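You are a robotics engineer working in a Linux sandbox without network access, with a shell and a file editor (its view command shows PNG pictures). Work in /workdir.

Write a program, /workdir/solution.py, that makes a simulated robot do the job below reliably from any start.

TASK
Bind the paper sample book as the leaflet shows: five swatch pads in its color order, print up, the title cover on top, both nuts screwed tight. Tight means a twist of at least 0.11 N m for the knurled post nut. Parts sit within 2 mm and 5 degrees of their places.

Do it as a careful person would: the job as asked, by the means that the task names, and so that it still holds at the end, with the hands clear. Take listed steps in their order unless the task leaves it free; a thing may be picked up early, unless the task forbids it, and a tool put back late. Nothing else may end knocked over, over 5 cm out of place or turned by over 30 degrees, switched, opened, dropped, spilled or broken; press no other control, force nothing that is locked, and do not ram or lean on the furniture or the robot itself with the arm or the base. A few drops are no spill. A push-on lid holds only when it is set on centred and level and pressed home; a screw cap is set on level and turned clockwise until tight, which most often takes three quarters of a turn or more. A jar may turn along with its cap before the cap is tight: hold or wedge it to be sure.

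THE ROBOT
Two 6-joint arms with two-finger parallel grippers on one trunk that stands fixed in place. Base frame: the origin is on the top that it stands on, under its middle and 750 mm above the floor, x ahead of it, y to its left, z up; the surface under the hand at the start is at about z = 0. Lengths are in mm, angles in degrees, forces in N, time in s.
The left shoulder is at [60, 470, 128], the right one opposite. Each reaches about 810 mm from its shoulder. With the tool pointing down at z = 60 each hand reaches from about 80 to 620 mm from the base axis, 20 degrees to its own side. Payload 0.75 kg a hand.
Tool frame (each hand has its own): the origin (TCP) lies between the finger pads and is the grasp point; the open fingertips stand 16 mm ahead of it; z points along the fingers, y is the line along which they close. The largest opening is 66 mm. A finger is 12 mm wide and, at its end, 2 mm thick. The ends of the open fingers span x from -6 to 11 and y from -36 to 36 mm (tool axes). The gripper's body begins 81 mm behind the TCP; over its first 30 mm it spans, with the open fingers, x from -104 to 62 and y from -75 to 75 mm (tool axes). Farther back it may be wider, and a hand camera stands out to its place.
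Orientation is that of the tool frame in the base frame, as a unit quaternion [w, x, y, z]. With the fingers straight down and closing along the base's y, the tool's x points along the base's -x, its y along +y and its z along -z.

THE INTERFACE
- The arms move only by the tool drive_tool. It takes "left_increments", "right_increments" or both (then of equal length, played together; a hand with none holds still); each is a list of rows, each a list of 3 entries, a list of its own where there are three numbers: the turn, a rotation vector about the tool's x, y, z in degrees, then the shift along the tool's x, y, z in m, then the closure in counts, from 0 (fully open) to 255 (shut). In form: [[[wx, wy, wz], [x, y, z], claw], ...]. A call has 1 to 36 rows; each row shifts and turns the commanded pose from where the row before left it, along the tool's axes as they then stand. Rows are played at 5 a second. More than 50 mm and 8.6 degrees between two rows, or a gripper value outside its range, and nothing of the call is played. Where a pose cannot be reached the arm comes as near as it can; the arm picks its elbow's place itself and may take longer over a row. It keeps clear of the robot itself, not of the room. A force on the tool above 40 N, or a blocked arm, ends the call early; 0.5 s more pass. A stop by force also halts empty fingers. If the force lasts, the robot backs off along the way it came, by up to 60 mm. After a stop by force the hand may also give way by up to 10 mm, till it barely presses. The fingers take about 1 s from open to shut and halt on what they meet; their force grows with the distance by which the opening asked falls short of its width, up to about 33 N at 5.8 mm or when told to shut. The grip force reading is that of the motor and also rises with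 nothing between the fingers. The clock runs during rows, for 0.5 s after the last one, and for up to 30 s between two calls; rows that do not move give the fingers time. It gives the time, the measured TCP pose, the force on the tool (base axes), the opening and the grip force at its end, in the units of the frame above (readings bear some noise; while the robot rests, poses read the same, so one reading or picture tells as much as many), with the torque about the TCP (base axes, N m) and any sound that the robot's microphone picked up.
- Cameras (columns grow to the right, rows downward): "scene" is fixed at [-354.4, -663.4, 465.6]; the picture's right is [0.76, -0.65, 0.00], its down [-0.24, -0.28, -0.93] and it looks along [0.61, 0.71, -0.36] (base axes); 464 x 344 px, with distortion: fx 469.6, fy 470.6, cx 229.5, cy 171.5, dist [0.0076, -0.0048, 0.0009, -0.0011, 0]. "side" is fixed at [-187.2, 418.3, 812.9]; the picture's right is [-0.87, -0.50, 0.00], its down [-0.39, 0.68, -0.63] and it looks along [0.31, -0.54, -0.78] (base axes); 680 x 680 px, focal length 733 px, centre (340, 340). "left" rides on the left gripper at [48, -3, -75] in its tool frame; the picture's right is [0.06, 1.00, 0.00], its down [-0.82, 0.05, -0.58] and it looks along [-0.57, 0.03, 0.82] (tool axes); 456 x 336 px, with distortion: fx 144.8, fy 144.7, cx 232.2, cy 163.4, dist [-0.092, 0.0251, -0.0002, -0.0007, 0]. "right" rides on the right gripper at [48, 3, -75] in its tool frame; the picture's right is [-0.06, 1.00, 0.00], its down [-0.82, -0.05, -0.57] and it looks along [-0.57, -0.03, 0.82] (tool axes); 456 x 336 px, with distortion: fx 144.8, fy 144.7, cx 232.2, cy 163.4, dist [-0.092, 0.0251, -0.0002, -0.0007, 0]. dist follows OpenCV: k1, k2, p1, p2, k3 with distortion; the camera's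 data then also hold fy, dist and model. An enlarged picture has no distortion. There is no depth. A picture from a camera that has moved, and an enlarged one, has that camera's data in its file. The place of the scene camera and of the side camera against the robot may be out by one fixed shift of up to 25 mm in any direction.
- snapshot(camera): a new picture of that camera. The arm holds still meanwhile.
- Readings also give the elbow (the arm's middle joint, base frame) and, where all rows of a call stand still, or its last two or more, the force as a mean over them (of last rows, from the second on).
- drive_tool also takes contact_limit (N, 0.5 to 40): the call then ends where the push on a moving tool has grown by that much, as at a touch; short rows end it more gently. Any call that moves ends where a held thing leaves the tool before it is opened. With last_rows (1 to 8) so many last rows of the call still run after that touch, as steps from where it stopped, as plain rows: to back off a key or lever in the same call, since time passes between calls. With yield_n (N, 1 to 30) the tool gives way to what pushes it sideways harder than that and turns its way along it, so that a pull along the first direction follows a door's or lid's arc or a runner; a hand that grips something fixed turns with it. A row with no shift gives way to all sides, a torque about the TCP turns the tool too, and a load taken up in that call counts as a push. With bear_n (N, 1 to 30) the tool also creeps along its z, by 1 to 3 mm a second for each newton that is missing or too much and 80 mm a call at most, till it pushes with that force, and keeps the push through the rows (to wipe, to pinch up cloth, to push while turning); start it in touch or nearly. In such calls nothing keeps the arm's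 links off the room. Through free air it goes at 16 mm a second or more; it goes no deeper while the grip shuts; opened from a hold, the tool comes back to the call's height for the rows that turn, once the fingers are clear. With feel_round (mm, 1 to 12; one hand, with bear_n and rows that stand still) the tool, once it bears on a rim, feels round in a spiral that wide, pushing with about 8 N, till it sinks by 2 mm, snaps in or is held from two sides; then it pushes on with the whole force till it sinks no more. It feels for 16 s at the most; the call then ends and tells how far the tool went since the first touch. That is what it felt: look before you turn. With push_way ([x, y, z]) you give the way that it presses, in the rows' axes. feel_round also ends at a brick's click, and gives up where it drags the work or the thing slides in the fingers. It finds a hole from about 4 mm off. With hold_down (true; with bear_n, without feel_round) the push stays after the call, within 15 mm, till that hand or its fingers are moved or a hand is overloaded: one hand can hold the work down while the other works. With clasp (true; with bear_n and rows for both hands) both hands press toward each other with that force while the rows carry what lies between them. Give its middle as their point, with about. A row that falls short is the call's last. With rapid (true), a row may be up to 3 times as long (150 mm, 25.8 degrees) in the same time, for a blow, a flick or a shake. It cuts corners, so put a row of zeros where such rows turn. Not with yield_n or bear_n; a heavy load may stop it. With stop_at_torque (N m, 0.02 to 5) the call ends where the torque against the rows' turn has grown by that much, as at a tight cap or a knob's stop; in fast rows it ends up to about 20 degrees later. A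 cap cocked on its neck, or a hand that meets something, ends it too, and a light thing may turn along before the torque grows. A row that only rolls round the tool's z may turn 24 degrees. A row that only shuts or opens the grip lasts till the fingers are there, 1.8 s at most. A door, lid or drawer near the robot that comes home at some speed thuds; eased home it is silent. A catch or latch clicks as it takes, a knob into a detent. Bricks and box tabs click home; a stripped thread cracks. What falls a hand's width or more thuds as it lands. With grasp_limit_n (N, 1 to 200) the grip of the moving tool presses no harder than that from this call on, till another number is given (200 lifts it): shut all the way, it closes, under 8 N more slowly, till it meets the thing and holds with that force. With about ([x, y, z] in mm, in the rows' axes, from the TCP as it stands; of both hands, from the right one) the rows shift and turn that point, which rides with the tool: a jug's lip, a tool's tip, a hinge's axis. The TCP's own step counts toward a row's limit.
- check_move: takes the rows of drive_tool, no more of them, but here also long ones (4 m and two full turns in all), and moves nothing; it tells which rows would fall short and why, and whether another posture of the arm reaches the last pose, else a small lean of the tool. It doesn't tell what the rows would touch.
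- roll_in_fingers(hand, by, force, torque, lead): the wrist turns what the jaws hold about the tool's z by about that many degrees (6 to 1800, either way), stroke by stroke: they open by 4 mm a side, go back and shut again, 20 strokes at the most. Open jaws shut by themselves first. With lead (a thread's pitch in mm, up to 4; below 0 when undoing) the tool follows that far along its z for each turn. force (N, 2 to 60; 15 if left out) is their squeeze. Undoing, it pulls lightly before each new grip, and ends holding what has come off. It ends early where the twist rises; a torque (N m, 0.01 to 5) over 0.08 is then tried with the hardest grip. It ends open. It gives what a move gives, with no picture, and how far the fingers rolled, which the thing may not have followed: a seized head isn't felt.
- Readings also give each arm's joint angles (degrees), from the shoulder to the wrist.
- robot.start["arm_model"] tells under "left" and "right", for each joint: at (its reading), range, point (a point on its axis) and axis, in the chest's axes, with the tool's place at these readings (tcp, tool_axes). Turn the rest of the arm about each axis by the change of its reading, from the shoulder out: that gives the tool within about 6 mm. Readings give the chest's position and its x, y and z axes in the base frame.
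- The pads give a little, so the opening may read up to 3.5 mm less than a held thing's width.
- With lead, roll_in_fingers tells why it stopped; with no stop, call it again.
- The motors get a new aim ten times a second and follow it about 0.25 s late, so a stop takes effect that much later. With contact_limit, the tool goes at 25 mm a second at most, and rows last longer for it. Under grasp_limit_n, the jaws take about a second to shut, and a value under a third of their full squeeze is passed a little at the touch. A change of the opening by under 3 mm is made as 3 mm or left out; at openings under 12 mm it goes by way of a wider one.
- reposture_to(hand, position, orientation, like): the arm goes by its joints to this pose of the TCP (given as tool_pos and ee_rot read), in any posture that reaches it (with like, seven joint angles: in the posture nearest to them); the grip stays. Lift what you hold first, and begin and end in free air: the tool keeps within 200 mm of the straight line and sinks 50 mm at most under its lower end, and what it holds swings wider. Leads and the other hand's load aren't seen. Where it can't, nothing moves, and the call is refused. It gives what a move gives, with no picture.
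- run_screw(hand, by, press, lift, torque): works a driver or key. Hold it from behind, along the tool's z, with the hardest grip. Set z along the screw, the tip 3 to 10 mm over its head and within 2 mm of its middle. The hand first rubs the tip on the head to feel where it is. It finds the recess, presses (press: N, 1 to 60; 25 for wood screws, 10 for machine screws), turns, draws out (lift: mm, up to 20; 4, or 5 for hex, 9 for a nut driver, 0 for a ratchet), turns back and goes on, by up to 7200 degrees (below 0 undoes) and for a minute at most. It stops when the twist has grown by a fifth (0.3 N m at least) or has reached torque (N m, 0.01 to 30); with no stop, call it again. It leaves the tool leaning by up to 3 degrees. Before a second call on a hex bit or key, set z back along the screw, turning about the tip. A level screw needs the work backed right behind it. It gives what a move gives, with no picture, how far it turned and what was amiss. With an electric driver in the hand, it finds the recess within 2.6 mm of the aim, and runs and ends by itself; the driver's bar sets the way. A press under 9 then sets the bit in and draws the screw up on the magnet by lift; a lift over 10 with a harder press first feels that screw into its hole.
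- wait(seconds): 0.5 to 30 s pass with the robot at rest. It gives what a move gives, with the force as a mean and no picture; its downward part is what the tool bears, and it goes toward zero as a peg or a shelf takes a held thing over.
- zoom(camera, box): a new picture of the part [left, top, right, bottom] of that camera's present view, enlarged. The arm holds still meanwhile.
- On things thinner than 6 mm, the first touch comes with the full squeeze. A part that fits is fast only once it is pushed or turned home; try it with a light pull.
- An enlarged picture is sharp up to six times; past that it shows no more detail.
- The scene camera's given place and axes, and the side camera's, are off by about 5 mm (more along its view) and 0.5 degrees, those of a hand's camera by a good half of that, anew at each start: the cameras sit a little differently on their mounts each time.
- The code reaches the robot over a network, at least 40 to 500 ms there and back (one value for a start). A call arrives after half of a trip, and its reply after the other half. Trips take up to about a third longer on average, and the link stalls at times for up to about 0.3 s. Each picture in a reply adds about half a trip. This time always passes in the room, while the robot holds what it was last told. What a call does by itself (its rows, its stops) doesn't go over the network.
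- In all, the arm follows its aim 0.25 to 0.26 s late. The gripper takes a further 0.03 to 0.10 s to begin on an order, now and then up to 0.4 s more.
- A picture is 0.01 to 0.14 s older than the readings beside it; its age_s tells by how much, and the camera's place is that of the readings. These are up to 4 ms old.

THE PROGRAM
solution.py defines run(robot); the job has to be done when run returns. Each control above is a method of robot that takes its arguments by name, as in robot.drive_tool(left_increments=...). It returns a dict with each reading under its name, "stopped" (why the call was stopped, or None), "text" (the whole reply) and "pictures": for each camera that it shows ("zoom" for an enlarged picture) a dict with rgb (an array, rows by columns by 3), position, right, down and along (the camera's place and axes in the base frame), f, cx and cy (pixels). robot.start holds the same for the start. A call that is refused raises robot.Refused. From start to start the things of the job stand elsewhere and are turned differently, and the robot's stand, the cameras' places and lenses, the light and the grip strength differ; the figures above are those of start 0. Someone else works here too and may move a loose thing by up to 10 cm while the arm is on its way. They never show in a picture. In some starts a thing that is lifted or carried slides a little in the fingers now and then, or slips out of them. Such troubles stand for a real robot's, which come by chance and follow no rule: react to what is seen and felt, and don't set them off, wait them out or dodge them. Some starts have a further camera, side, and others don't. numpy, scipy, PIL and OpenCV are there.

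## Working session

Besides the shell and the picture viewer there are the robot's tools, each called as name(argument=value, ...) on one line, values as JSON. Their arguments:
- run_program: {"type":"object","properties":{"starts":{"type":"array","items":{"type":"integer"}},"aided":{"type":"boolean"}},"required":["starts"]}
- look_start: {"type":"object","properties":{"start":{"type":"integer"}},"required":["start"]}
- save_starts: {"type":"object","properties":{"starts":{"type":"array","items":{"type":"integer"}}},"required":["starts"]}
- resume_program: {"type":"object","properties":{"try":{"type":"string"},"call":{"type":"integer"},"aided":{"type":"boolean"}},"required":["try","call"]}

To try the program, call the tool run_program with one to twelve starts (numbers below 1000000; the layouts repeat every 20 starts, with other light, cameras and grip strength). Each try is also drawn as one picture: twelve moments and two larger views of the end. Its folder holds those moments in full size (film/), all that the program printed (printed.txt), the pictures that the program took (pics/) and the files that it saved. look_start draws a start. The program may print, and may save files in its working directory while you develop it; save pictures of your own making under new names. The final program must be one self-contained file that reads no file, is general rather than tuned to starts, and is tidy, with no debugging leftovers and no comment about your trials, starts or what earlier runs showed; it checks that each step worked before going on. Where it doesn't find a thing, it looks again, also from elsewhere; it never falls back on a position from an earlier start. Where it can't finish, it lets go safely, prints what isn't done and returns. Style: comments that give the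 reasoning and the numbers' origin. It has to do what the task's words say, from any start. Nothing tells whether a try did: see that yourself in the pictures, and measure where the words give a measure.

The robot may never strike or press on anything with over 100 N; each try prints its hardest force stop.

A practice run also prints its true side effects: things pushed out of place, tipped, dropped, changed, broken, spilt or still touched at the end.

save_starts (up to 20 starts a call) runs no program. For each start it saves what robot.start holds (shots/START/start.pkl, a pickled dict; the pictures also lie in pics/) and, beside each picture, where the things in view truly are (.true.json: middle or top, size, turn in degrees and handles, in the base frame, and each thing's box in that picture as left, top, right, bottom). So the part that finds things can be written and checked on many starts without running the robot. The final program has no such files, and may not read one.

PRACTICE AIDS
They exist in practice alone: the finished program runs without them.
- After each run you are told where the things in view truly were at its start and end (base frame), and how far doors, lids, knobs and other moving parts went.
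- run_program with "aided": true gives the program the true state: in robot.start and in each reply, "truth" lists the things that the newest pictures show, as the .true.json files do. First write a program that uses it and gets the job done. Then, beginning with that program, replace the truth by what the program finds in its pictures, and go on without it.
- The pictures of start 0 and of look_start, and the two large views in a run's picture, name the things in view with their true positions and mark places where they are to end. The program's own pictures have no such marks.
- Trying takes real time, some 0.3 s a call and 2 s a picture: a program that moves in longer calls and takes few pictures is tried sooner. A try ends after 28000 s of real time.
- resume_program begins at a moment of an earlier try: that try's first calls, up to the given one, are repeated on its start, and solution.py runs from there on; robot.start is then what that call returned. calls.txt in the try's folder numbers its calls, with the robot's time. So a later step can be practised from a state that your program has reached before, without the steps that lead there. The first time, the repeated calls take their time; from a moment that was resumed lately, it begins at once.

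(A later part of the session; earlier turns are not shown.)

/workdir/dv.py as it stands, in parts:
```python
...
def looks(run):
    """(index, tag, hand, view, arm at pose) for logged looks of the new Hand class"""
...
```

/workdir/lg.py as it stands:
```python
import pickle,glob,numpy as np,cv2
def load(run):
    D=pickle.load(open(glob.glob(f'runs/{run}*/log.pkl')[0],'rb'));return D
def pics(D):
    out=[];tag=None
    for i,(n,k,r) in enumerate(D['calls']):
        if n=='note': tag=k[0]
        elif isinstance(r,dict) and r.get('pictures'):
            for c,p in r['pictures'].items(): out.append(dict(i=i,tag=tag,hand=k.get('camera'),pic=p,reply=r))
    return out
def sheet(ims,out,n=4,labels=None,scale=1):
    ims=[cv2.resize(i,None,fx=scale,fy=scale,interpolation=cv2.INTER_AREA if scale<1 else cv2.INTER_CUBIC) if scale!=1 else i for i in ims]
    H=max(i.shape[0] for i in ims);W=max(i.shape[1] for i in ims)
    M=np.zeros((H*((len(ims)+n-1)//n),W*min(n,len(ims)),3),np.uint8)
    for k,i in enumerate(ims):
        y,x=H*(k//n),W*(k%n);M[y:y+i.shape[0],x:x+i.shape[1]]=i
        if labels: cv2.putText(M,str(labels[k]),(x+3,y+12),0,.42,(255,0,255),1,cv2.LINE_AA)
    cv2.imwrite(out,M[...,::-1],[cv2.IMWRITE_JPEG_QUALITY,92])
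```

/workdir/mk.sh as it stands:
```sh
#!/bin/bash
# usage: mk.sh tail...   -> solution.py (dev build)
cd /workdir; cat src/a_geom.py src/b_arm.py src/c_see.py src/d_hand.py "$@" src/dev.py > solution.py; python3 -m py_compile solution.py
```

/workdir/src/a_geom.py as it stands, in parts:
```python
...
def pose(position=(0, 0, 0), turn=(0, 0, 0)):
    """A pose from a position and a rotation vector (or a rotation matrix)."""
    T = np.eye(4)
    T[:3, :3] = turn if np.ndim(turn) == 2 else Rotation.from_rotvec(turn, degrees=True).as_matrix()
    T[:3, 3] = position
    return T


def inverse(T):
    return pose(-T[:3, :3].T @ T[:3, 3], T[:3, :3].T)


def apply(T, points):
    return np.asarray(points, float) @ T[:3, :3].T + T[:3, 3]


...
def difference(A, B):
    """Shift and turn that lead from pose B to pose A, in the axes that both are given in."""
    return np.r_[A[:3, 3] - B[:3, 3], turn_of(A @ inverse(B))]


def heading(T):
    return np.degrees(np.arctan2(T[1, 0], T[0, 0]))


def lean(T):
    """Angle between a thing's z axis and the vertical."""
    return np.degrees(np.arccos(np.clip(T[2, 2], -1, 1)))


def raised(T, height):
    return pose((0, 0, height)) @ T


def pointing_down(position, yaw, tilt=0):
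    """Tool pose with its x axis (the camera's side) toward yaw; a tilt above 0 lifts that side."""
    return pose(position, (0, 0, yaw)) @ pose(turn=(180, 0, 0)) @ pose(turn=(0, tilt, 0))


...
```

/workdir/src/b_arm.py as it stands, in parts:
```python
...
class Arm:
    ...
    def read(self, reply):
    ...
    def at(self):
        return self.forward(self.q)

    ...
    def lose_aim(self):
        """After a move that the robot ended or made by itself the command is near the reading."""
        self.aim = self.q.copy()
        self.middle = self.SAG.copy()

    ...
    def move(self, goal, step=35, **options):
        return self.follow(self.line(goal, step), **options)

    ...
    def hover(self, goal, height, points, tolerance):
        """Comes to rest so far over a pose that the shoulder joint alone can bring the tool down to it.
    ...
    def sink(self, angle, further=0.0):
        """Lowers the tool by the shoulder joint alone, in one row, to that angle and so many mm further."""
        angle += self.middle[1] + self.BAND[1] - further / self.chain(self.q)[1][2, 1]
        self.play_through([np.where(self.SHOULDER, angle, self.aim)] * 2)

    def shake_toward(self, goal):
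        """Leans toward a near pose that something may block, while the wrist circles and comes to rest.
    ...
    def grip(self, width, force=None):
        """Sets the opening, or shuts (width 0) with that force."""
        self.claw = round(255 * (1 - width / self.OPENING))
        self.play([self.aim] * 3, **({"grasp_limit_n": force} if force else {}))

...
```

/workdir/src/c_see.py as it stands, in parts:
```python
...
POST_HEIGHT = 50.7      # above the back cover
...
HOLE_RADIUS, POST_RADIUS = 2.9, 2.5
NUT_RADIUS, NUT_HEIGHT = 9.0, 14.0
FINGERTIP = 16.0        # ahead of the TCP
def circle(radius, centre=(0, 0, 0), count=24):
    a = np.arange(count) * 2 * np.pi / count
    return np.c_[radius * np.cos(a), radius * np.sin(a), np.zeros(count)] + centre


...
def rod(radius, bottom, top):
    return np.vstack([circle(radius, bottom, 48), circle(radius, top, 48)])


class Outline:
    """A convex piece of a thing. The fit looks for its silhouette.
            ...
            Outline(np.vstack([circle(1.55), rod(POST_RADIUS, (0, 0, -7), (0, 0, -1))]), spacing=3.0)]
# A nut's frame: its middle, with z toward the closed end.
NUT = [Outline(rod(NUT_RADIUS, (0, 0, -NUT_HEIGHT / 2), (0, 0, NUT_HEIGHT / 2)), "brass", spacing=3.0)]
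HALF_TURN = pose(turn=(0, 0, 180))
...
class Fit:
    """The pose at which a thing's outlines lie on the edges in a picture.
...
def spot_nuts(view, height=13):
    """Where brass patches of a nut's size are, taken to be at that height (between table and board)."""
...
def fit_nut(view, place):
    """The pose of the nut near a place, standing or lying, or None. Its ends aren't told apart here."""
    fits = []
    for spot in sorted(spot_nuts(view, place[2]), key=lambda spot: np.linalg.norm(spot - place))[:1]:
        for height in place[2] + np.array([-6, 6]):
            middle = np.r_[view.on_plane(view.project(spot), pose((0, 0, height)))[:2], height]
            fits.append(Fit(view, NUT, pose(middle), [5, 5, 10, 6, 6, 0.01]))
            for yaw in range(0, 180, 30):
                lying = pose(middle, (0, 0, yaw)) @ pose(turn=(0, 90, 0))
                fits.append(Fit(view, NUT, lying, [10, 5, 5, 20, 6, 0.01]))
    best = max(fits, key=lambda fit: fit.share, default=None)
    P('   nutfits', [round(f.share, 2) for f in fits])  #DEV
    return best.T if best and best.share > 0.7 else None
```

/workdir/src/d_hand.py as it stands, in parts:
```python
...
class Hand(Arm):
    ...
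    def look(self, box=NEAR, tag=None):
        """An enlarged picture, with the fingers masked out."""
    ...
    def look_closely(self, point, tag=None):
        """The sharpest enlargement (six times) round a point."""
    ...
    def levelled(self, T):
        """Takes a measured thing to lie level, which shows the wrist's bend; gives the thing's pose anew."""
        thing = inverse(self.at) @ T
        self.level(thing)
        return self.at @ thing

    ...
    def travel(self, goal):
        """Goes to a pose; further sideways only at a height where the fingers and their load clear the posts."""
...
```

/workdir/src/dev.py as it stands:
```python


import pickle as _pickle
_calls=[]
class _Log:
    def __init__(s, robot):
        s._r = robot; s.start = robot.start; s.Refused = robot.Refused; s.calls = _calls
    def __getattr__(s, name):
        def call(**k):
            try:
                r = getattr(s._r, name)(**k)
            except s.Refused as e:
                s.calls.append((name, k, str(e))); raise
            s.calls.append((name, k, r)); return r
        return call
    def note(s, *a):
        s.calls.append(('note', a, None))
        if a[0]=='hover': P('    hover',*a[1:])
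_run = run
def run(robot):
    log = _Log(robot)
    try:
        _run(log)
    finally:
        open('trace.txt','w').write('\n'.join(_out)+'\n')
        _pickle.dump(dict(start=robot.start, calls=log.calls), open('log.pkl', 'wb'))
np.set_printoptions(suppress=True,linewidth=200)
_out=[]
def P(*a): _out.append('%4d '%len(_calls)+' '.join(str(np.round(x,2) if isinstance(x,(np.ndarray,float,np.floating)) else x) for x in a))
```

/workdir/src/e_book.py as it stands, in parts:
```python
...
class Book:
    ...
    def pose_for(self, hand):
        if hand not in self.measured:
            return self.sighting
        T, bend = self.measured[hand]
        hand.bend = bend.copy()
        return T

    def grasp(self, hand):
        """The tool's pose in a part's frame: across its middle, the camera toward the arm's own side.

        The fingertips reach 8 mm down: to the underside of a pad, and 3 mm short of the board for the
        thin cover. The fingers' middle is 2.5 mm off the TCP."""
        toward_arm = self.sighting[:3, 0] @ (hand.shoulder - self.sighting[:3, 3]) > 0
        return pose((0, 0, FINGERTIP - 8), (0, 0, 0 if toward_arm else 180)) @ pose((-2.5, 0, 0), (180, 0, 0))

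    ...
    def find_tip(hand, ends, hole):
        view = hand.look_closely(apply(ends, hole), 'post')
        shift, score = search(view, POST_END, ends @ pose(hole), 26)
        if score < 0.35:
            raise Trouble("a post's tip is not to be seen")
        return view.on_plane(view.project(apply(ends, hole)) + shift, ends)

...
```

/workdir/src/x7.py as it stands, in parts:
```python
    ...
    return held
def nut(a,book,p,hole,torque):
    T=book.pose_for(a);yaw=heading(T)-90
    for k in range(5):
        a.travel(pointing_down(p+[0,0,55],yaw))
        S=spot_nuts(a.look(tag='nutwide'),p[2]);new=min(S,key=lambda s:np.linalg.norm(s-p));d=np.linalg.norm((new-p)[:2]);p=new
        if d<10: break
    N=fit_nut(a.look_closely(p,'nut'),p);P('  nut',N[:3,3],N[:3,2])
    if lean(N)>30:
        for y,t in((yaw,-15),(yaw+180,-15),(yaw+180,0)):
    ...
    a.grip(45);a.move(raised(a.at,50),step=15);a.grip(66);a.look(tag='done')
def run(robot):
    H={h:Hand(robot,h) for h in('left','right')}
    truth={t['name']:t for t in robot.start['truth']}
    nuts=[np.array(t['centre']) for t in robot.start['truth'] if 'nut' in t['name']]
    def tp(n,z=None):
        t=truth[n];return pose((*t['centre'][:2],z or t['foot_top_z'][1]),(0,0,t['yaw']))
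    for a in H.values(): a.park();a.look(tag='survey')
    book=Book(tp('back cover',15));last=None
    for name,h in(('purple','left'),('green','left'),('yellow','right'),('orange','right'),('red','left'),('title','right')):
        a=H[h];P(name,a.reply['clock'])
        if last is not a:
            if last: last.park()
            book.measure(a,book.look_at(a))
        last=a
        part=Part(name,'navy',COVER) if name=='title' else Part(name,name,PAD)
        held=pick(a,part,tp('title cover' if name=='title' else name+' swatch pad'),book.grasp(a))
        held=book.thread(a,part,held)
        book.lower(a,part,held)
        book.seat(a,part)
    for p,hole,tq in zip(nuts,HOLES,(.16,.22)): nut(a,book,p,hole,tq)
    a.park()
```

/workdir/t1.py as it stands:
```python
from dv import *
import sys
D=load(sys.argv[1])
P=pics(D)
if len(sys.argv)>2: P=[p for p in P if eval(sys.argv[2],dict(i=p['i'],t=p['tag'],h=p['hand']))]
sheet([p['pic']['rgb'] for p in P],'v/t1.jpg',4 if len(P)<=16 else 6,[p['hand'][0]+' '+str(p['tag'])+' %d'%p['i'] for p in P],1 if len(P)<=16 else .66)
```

View /workdir/v/t1.jpg

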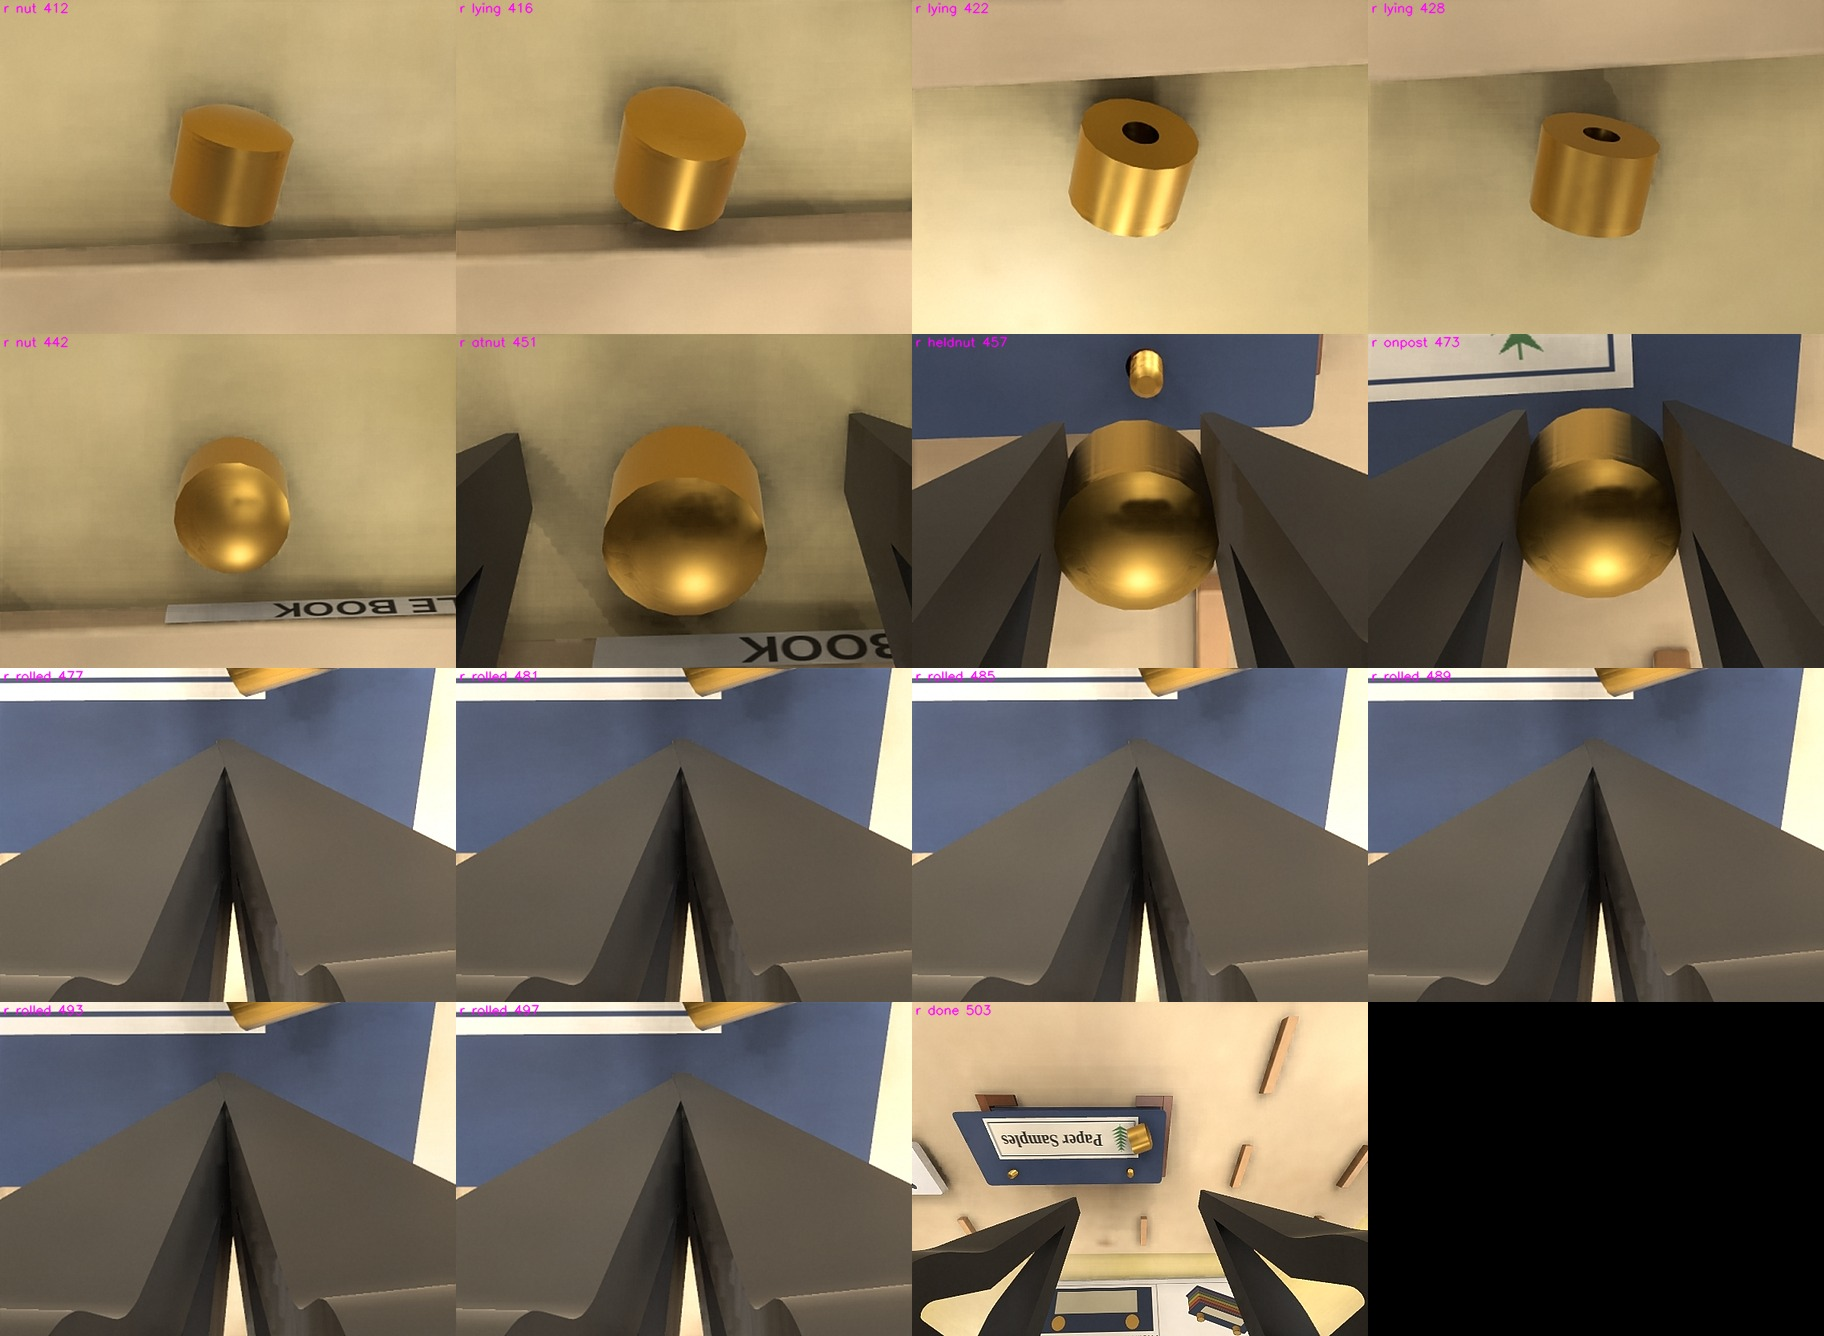

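```bash
cd /workdir && python3 - <<'E'
from lg import *
for run,i in(('017_start5',504),('017_start6',474)):
    D=load(run)
    for j in (i-4,i):
        n,k,r=D['calls'][j];print(j,n);print('\n'.join(l for l in r['text'].split('\n') if not l.startswith(('left','chest'))))
E
ls runs/017_start5 runs/017_start5/film; python3 t1.py 017_start5 "t in('atnut','heldnut','onpost','done') and i>470 or t=='post' and i>490 or 505<i<509"
```

```text
500 drive_tool
clock: 753.6
right_tool_pos: [234.5, 13.0, 78.4]
right_ee_rot: [-0.009, -0.001, 1.0, 0.012]
right_wrist_force: [1.7, 2.2, 10.0]
right_moment: [-0.25, 0.1, 0.05]
right_gripper_width: 15.9
right_grip_force: 19.3
right_joint angles: [69.6, 34.1, 0.0, 68.4, 1.5, 76.6, 69.1]
right_elbow: [136.0, -265.9, 342.9]
right joints allow a turn about the tool's z of: [100.0, -240.0]
504 roll_in_fingers
clock: 805.3
right_tool_pos: [235.2, 12.7, 92.9]
right_ee_rot: [-0.01, 0.511, 0.86, -0.001]
right_wrist_force: [0.0, 2.9, 0.7]
right_mean force: [0.69, 2.22, 1.08]
right_moment: [0.04, -0.07, 0.01]
right_gripper_width: 0.0
right_grip_force: 8.1
right_joint angles: [69.6, 34.1, 0.0, 65.6, 1.1, 80.1, 130.8]
right_elbow: [136.0, -265.9, 342.9]
fingers rolled: 198.0
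strokes: 3
stopped: the grip shut on nothing
470 drive_tool
clock: 655.1
right_tool_pos: [228.8, 17.1, 80.7]
right_ee_rot: [-0.002, -0.008, 1.0, 0.017]
right_wrist_force: [0.8, 4.4, 0.4]
right_moment: [0.12, -0.16, -0.04]
right_gripper_width: 16.0
right_grip_force: 25.0
right_joint angles: [70.6, 33.8, 0.0, 68.5, 0.9, 76.0, 69.4]
right_elbow: [132.0, -265.9, 343.9]
right joints allow a turn about the tool's z of: [100.0, -240.0]
474 roll_in_fingers
clock: 684.7
right_tool_pos: [229.7, 17.6, 80.5]
right_ee_rot: [0.006, -0.043, 0.999, 0.019]
right_wrist_force: [0.9, 0.8, 2.6]
right_mean force: [0.79, 0.54, 2.94]
right_moment: [-0.04, 0.01, 0.01]
right_gripper_width: 0.0
right_grip_force: 13.6
right_joint angles: [70.8, 33.6, 0.0, 68.9, 0.1, 75.3, 65.8]
right_elbow: [131.1, -265.9, 344.9]
fingers rolled: 92.0
strokes: 2
stopped: the grip shut on nothing
runs/017_start5:
calls.txt
film
film.png
log.pkl
pics
printed.txt
solution.py
trace.txt

runs/017_start5/film:
00_0s.png
01_36s.png
02_60s.png
03_99s.png
04_143s.png
05_181s.png
06_258s.png
07_321s.png
08_454s.png
09_628s.png
10_696s.png
11_846s.png
```

View /workdir/v/t1.jpg

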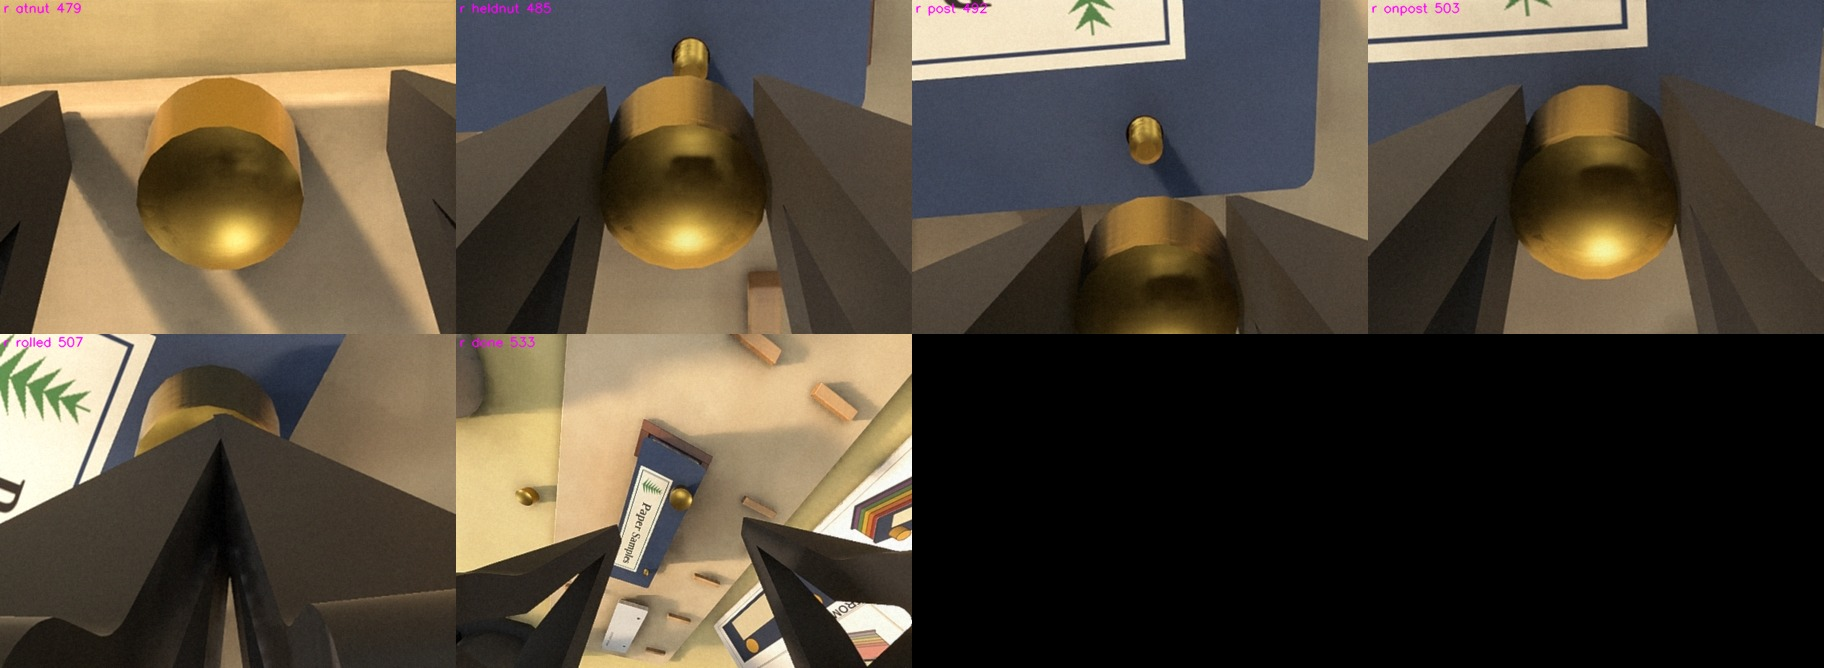

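```bash
cd /workdir && cat > t14.py <<'E'
from dv import *
P=lambda *a:None
L=[]
for run in('017_start5','017_start6'):
    for i,o in looks(run).items():
        if o['tag'] in('nut','atnut','lying'):
            v=o['v'];S=spot_nuts(v,8)
            if not S: continue
            T=fit_nut(v,S[0])
            if T is None: continue
            if abs(T[2,2])<.5 and T[0,2]>0: T=T@pose(turn=(180,0,0))
            L.append((v,T,o['tag']))
print(len(L))
for R in(9,8.9):
  for h1,r2 in((7,8),(6.5,8),(6,8),(6,6),(5.5,6),(5,6),(5,7.5),(4.5,6)):
    N=[Outline(np.vstack([rod(R,(0,0,-7),(0,0,h1)),circle(r2,(0,0,7),48)]),'brass',spacing=3)]
    F=[Fit(v,N,T,[5,5,5,5,5,.01],(7,4,2.5,2.5)) for v,T,t in L]
    print(R,h1,r2,np.round([f.share for f in F],2),np.round([f.T[2,3] for f in F],1),np.round([lean(f.T) for f in F]))
E
python3 t14.py | grep -v nutfits
```

```text
9
9 7 8 [0.79 0.83 0.82 0.83 0.84 0.7  0.83 0.76 0.82] [ 5.9 17.4 17.5  4.2  3.9  6.6  5.2  3.5  3.5] [ 2.  2.  3. 93. 94. 83. 85.  1.  3.]
9 6.5 8 [0.79 0.84 0.85 0.88 0.98 0.9  0.96 0.75 0.85] [ 6.4 17.9 18.   4.3  3.9  6.2  5.1  4.1  4.1] [ 1.  1.  2. 91. 91. 86. 87.  1.  2.]
9 6 8 [0.78 0.84 0.85 0.84 0.95 0.93 0.94 0.75 0.89] [ 6.9 18.4 18.6  4.4  4.5  7.1  5.8  4.6  4.9] [ 0.  1.  1. 91. 92. 87. 87.  1.  1.]
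9 6 6 [0.78 0.84 0.85 0.89 0.98 0.93 0.98 0.75 0.89] [ 6.9 18.4 18.6  4.8  4.9  7.1  6.1  4.6  4.9] [ 0.  1.  1. 88. 89. 88. 89.  1.  1.]
9 5.5 6 [0.78 0.84 0.85 0.79 0.94 0.92 0.91 0.76 0.89] [ 7.4 18.9 19.4  5.   6.   7.8  7.3  5.2  5.7] [ 0.  1.  1. 87. 87. 90. 90.  2.  1.]
9 5 6 [0.79 0.84 0.82 0.72 0.87 0.91 0.77 0.76 0.87] [ 8.  19.4 20.5  4.7  7.2  8.5  7.4  5.9  6.7] [ 1.  1.  1. 89. 86. 92. 90.  3.  1.]
9 5 7.5 [0.79 0.84 0.81 0.8  0.81 0.84 0.83 0.76 0.87] [ 8.  19.4 20.4  4.5  4.8  7.6  5.7  5.9  6.6] [ 1.  1.  2. 90. 90. 89. 88.  3.  2.]
9 4.5 6 [0.79 0.84 0.7  0.7  0.69 0.68 0.74 0.78 0.76] [ 8.6 19.9 21.9  4.5  7.2  7.7  7.4  6.6  8.2] [ 2.  2.  1. 90. 86. 90. 90.  4.  2.]
8.9 7 8 [0.79 0.83 0.8  0.79 0.79 0.7  0.82 0.75 0.81] [ 7.2 18.7 18.4  5.7  5.1  7.9  6.5  4.9  4.4] [ 2.  2.  4. 93. 95. 82. 84.  2.  4.]
8.9 6.5 8 [0.79 0.84 0.85 0.88 0.97 0.79 0.94 0.76 0.84] [ 7.7 19.2 18.9  5.7  5.1  7.1  6.6  5.4  5. ] [ 1.  2.  2. 92. 92. 86. 86.  1.  2.]
8.9 6 8 [0.78 0.84 0.86 0.86 0.94 0.87 0.9  0.75 0.89] [ 8.2 19.7 19.5  5.8  5.5  8.3  7.2  6.   5.7] [ 1.  1.  1. 92. 93. 85. 86.  1.  1.]
8.9 6 6 [0.78 0.84 0.86 0.89 0.98 0.92 0.99 0.75 0.89] [ 8.2 19.7 19.5  6.2  5.7  8.1  7.1  6.   5.7] [ 1.  1.  1. 89. 89. 88. 89.  1.  1.]
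8.9 5.5 6 [0.78 0.84 0.85 0.84 0.95 0.92 0.92 0.76 0.9 ] [ 8.7 20.2 20.2  6.5  6.9  8.8  8.3  6.5  6.5] [ 0.  1.  1. 87. 88. 90. 90.  1.  1.]
8.9 5 6 [0.79 0.85 0.83 0.75 0.92 0.92 0.75 0.76 0.88] [ 9.3 20.7 21.2  6.2  7.8  9.5  8.3  7.1  7.5] [ 1.  1.  1. 89. 86. 92. 90.  3.  1.]
8.9 5 7.5 [0.79 0.85 0.83 0.81 0.84 0.85 0.86 0.76 0.87] [ 9.3 20.7 21.1  5.9  5.7  8.5  7.   7.1  7.4] [ 1.  1.  1. 91. 91. 88. 87.  3.  1.]
8.9 4.5 6 [0.79 0.84 0.75 0.72 0.74 0.7  0.75 0.76 0.81] [ 9.9 21.3 22.3  6.2  7.8  9.   8.2  7.9  8.7] [ 2.  2.  1. 89. 87. 90. 90.  4.  0.]
```

```bash
cd /workdir && python3 - <<'E'
s=open('src/c_see.py').read()
s=s.replace('''# A nut's frame: its middle, with z toward the closed end.
NUT = [Outline(rod(NUT_RADIUS, (0, 0, -NUT_HEIGHT / 2), (0, 0, NUT_HEIGHT / 2)), "brass", spacing=3.0)]''','''# A nut's frame: its middle, with z toward the closed end, which is domed by 1 mm.
BORE = np.array([0, 0, -7.0])
NUT = [Outline(np.vstack([rod(NUT_RADIUS, BORE, (0, 0, 6)), circle(6, -BORE)]), "brass", spacing=3.0)]''')
s=s.replace("NUT_RADIUS, NUT_HEIGHT = 9.0, 14.0","NUT_RADIUS = 8.9").replace("best.share > 0.7 else None","best.share > 0.6 else None")
open('src/c_see.py','w').write(s)
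s=open('src/x7.py').read()
old=s[s.index('def nut('):s.index('def run(')]
new='''def nut(a,book,p,hole,force):
    T=book.pose_for(a);yaw=heading(T)-90
    # the post, in the posture for screwing
    R=(T@book.grasp(a))[:3,:3]
    a.travel(pose(apply(T,hole+[0,0,POST_HEIGHT+19+24]),R))
    top=book.parts[-1];fit=Fit(a.look(tag='top'),top.body,T@pose((0,0,book.height)),[5,5,4,2,2,3])
    ends=a.levelled(fit.T)@pose((0,0,POST_HEIGHT-book.height));tip=ends@pose(book.find_tip(a,ends,hole));bend=a.bend.copy()
    R=(ends@book.grasp(a))[:3,:3]
    P('  post',fit.share,tip[:3,3]-apply(T,hole+[0,0,POST_HEIGHT]),bend[3:5])
    for attempt in range(3):
        for k in range(5):
            a.travel(pointing_down(p+[0,0,55],yaw))
            S=spot_nuts(a.look(tag='nutwide'),p[2])
            if not S: a.travel(pointing_down((150,p[1],190),yaw));S=spot_nuts(a.look(tag='nutwide'),p[2])
            new=min(S,key=lambda s:np.linalg.norm(s-p));d=np.linalg.norm((new-p)[:2]);p=new
            if d<10: break
        N=fit_nut(a.look_closely(p,'nut'),p);P('  nut',N[:3,3],N[:3,2])
        if lean(N)>30: return
        a.grip(38)
        G=pointing_down(N[:3,3]+[0,0,12],yaw)@pose((-1,0,0))
        a.sink(a.hover(G,18,np.array([[0,0,12.]]),1.0))
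        a.grip(0,25);held=inverse(a.at)@N;P('  grip',a.width,held[:3,3])
        a.move(raised(a.at,a.CLEAR-a.at[2,3]),step=15)
        if a.width>10: break
        a.grip(66)
    a.bend=bend
    def goal(): return pose(tip[:3,3],R)@pose(-apply(held,BORE))
    def see(tag):
        f=Fit(a.look_closely(apply(a.at@held,[0,0,0]),tag),NUT,a.at@held,[3,3,4,4,4,.01]);P('  '+tag,f.share,apply(inverse(tip)@f.T,BORE),(inverse(a.at)@f.T)[:3,3],lean(f.T));return inverse(a.at)@f.T
    a.travel(raised(goal(),30))
    held=see('heldnut')
    a.hover(goal(),26,apply(held,[BORE]),1.0)
    off=book.find_tip(a,tip,np.zeros(3));P('  tip',off);tip=tip@pose(off)
    ang=a.hover(goal(),4,apply(held,[BORE]),.5)
    a.sink(ang,5);P('  sunk',difference(a.at,goal()),a.force)
    a.shake_toward(raised(goal(),-7));P('  shaken',difference(a.at,goal()),a.force)
    held=see('onpost')
    ROLL=np.r_[0,0,0,0,0,np.sign(a.axes[5]@a.tool[:3,2])]
    def roll(by,step=20,**o):
        n=int(np.ceil(abs(by)/step));rows=[[[0,0,by/n],[0,0,0],a.claw]]*n;q0=a.q[5]
        a.read(a.robot.drive_tool(**{a.hand+'_increments':rows},**o));a.aim=a.aim+ROLL*by
        if a.reply['stopped']: P('  STOP',a.reply['stopped']);a.lose_aim()
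        if by>0: P('  roll',by,a.q[5]-q0,'lag',a.aim[5]-a.q[5],'M',a.reply[a.hand+'_moment'],a.force,a.width,a.reply[a.hand+'_grip_force'],(a.at-tip)[:3,3],[l for l in a.reply['text'].split('\\n') if 'sound' in l or 'hear' in l])
        return a.reply['stopped']
    roll(120,15)
    a.grip(30);held=see('turned')
    for k in range(22):
        station=pose(tip[:3,3]+[0,0,FINGERTIP-7.7+3],R)@pose(turn=(0,0,-30))
        a.aim=a.aim+ROLL*0;roll(difference(station,a.at)[5]*-1)
        held=see('open');c=(a.at@held)[:3,3];station[:2,3]=c[:2]
        a.hover(station,0,np.array([[0,0,12.]]),.9)
        a.grip(0,force)
        if roll(150,10,stop_at_torque=.12): break
        a.grip(30)
    for k in range(6): roll(4,2)
    a.grip(30);held=see('end')
    a.grip(45);a.move(raised(a.at,50),step=15);a.grip(66);a.look(tag='done')
'''
s=s.replace(old,new).replace("(.16,.22)","(12,18)");open('src/x7.py','w').write(s)
E
./mk.sh src/e_book.py src/x7.py
```

```text
(no output)
```

run_program(starts=[5,111], aided=true)

```text
start 5: the program ran to its end; ended at 1393 s after 662 calls; force stops 0; side effects: none; picture: runs/018_start5/film.png
truly, at the start (base frame, mm): purple swatch pad middle [322.0, 190.0, 24.0], turned -87.0 degrees; green swatch pad middle [152.0, 181.0, 24.0], turned -87.0 degrees; yellow swatch pad middle [178.0, -269.0, 24.0], turned -87.0 degrees; orange swatch pad middle [348.0, -259.0, 24.0], turned 93.0 degrees; red swatch pad middle [237.0, 186.0, 24.0], turned 93.0 degrees; title cover middle [335.0, -34.0, 21.0], turned -87.0 degrees; knurled post nut middle [58.0, -139.0, 7.0], turned 139.0 degrees; knurled post nut middle [133.0, -164.0, 19.0], turned -37.0 degrees; white swatch pad middle [263.0, -264.0, 24.0], turned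 -87.0 degrees; leaflet middle [518.0, 11.0, 133.0], turned -90.0 degrees; sample book board middle [250.0, -39.0, 10.0], turned -87.0 degrees; back cover middle [225.0, -40.0, 38.0], turned -87.0 degrees
truly, at the end (base frame, mm): purple swatch pad middle [226.0, -40.0, 18.0], turned -87.0 degrees; green swatch pad middle [226.0, -40.0, 26.0], turned -87.0 degrees; yellow swatch pad middle [226.0, -39.0, 34.0], turned -87.0 degrees; orange swatch pad middle [226.0, -39.0, 42.0], turned -87.0 degrees; red swatch pad middle [226.0, -39.0, 50.0], turned -87.0 degrees; title cover middle [226.0, -39.0, 56.0], turned -87.0 degrees; knurled post nut middle [245.0, -86.0, 64.0], turned -119.0 degrees; knurled post nut middle [239.0, 9.0, 64.0], turned 56.0 degrees; white swatch pad middle [263.0, -264.0, 24.0], turned -87.0 degrees; back cover middle [226.0, -39.0, 38.0], turned -87.0 degrees; sample book board middle [250.0, -39.0, 10.0], turned -87.0 degrees; leaflet middle [518.0, 11.0, 133.0], turned -90.0 degrees; tied bouquet middle [513.0, 622.0, 221.0], turned -90.0 degrees; glass jar middle [497.0, 615.0, 79.0], turned -90.0 degrees

start 111: the program ran to its end; ended at 1148 s after 601 calls; force stops 0; side effects: none; picture: runs/018_start111/film.png
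truly, at the start (base frame, mm): purple swatch pad middle [322.0, 190.0, 24.0], turned -87.0 degrees; green swatch pad middle [152.0, 181.0, 24.0], turned -87.0 degrees; yellow swatch pad middle [178.0, -269.0, 24.0], turned -87.0 degrees; orange swatch pad middle [348.0, -259.0, 24.0], turned 93.0 degrees; red swatch pad middle [237.0, 186.0, 24.0], turned 93.0 degrees; title cover middle [335.0, -34.0, 21.0], turned -87.0 degrees; knurled post nut middle [139.0, -20.0, 19.0], turned -104.0 degrees; knurled post nut middle [85.0, -100.0, 7.0], turned -51.0 degrees; back cover middle [225.0, -40.0, 38.0], turned -87.0 degrees; sample book board middle [250.0, -39.0, 10.0], turned -87.0 degrees; leaflet middle [520.0, -94.0, 133.0], turned -91.0 degrees; white swatch pad middle [263.0, -264.0, 24.0], turned -87.0 degrees
truly, at the end (base frame, mm): purple swatch pad middle [225.0, -40.0, 18.0], turned -88.0 degrees; green swatch pad middle [225.0, -40.0, 26.0], turned -87.0 degrees; yellow swatch pad middle [225.0, -40.0, 34.0], turned -87.0 degrees; orange swatch pad middle [225.0, -40.0, 42.0], turned -87.0 degrees; red swatch pad middle [225.0, -40.0, 50.0], turned -87.0 degrees; title cover middle [225.0, -40.0, 56.0], turned -88.0 degrees; knurled post nut middle [243.0, -87.0, 64.0], turned 7.0 degrees; knurled post nut middle [239.0, 9.0, 64.0], turned 41.0 degrees; white swatch pad middle [263.0, -264.0, 24.0], turned -87.0 degrees; back cover middle [225.0, -40.0, 38.0], turned -87.0 degrees; sample book board middle [250.0, -39.0, 10.0], turned -87.0 degrees; leaflet middle [520.0, -94.0, 133.0], turned -91.0 degrees; tied bouquet middle [513.0, 622.0, 221.0], turned -90.0 degrees; glass jar middle [497.0, 615.0, 79.0], turned -90.0 degrees
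```

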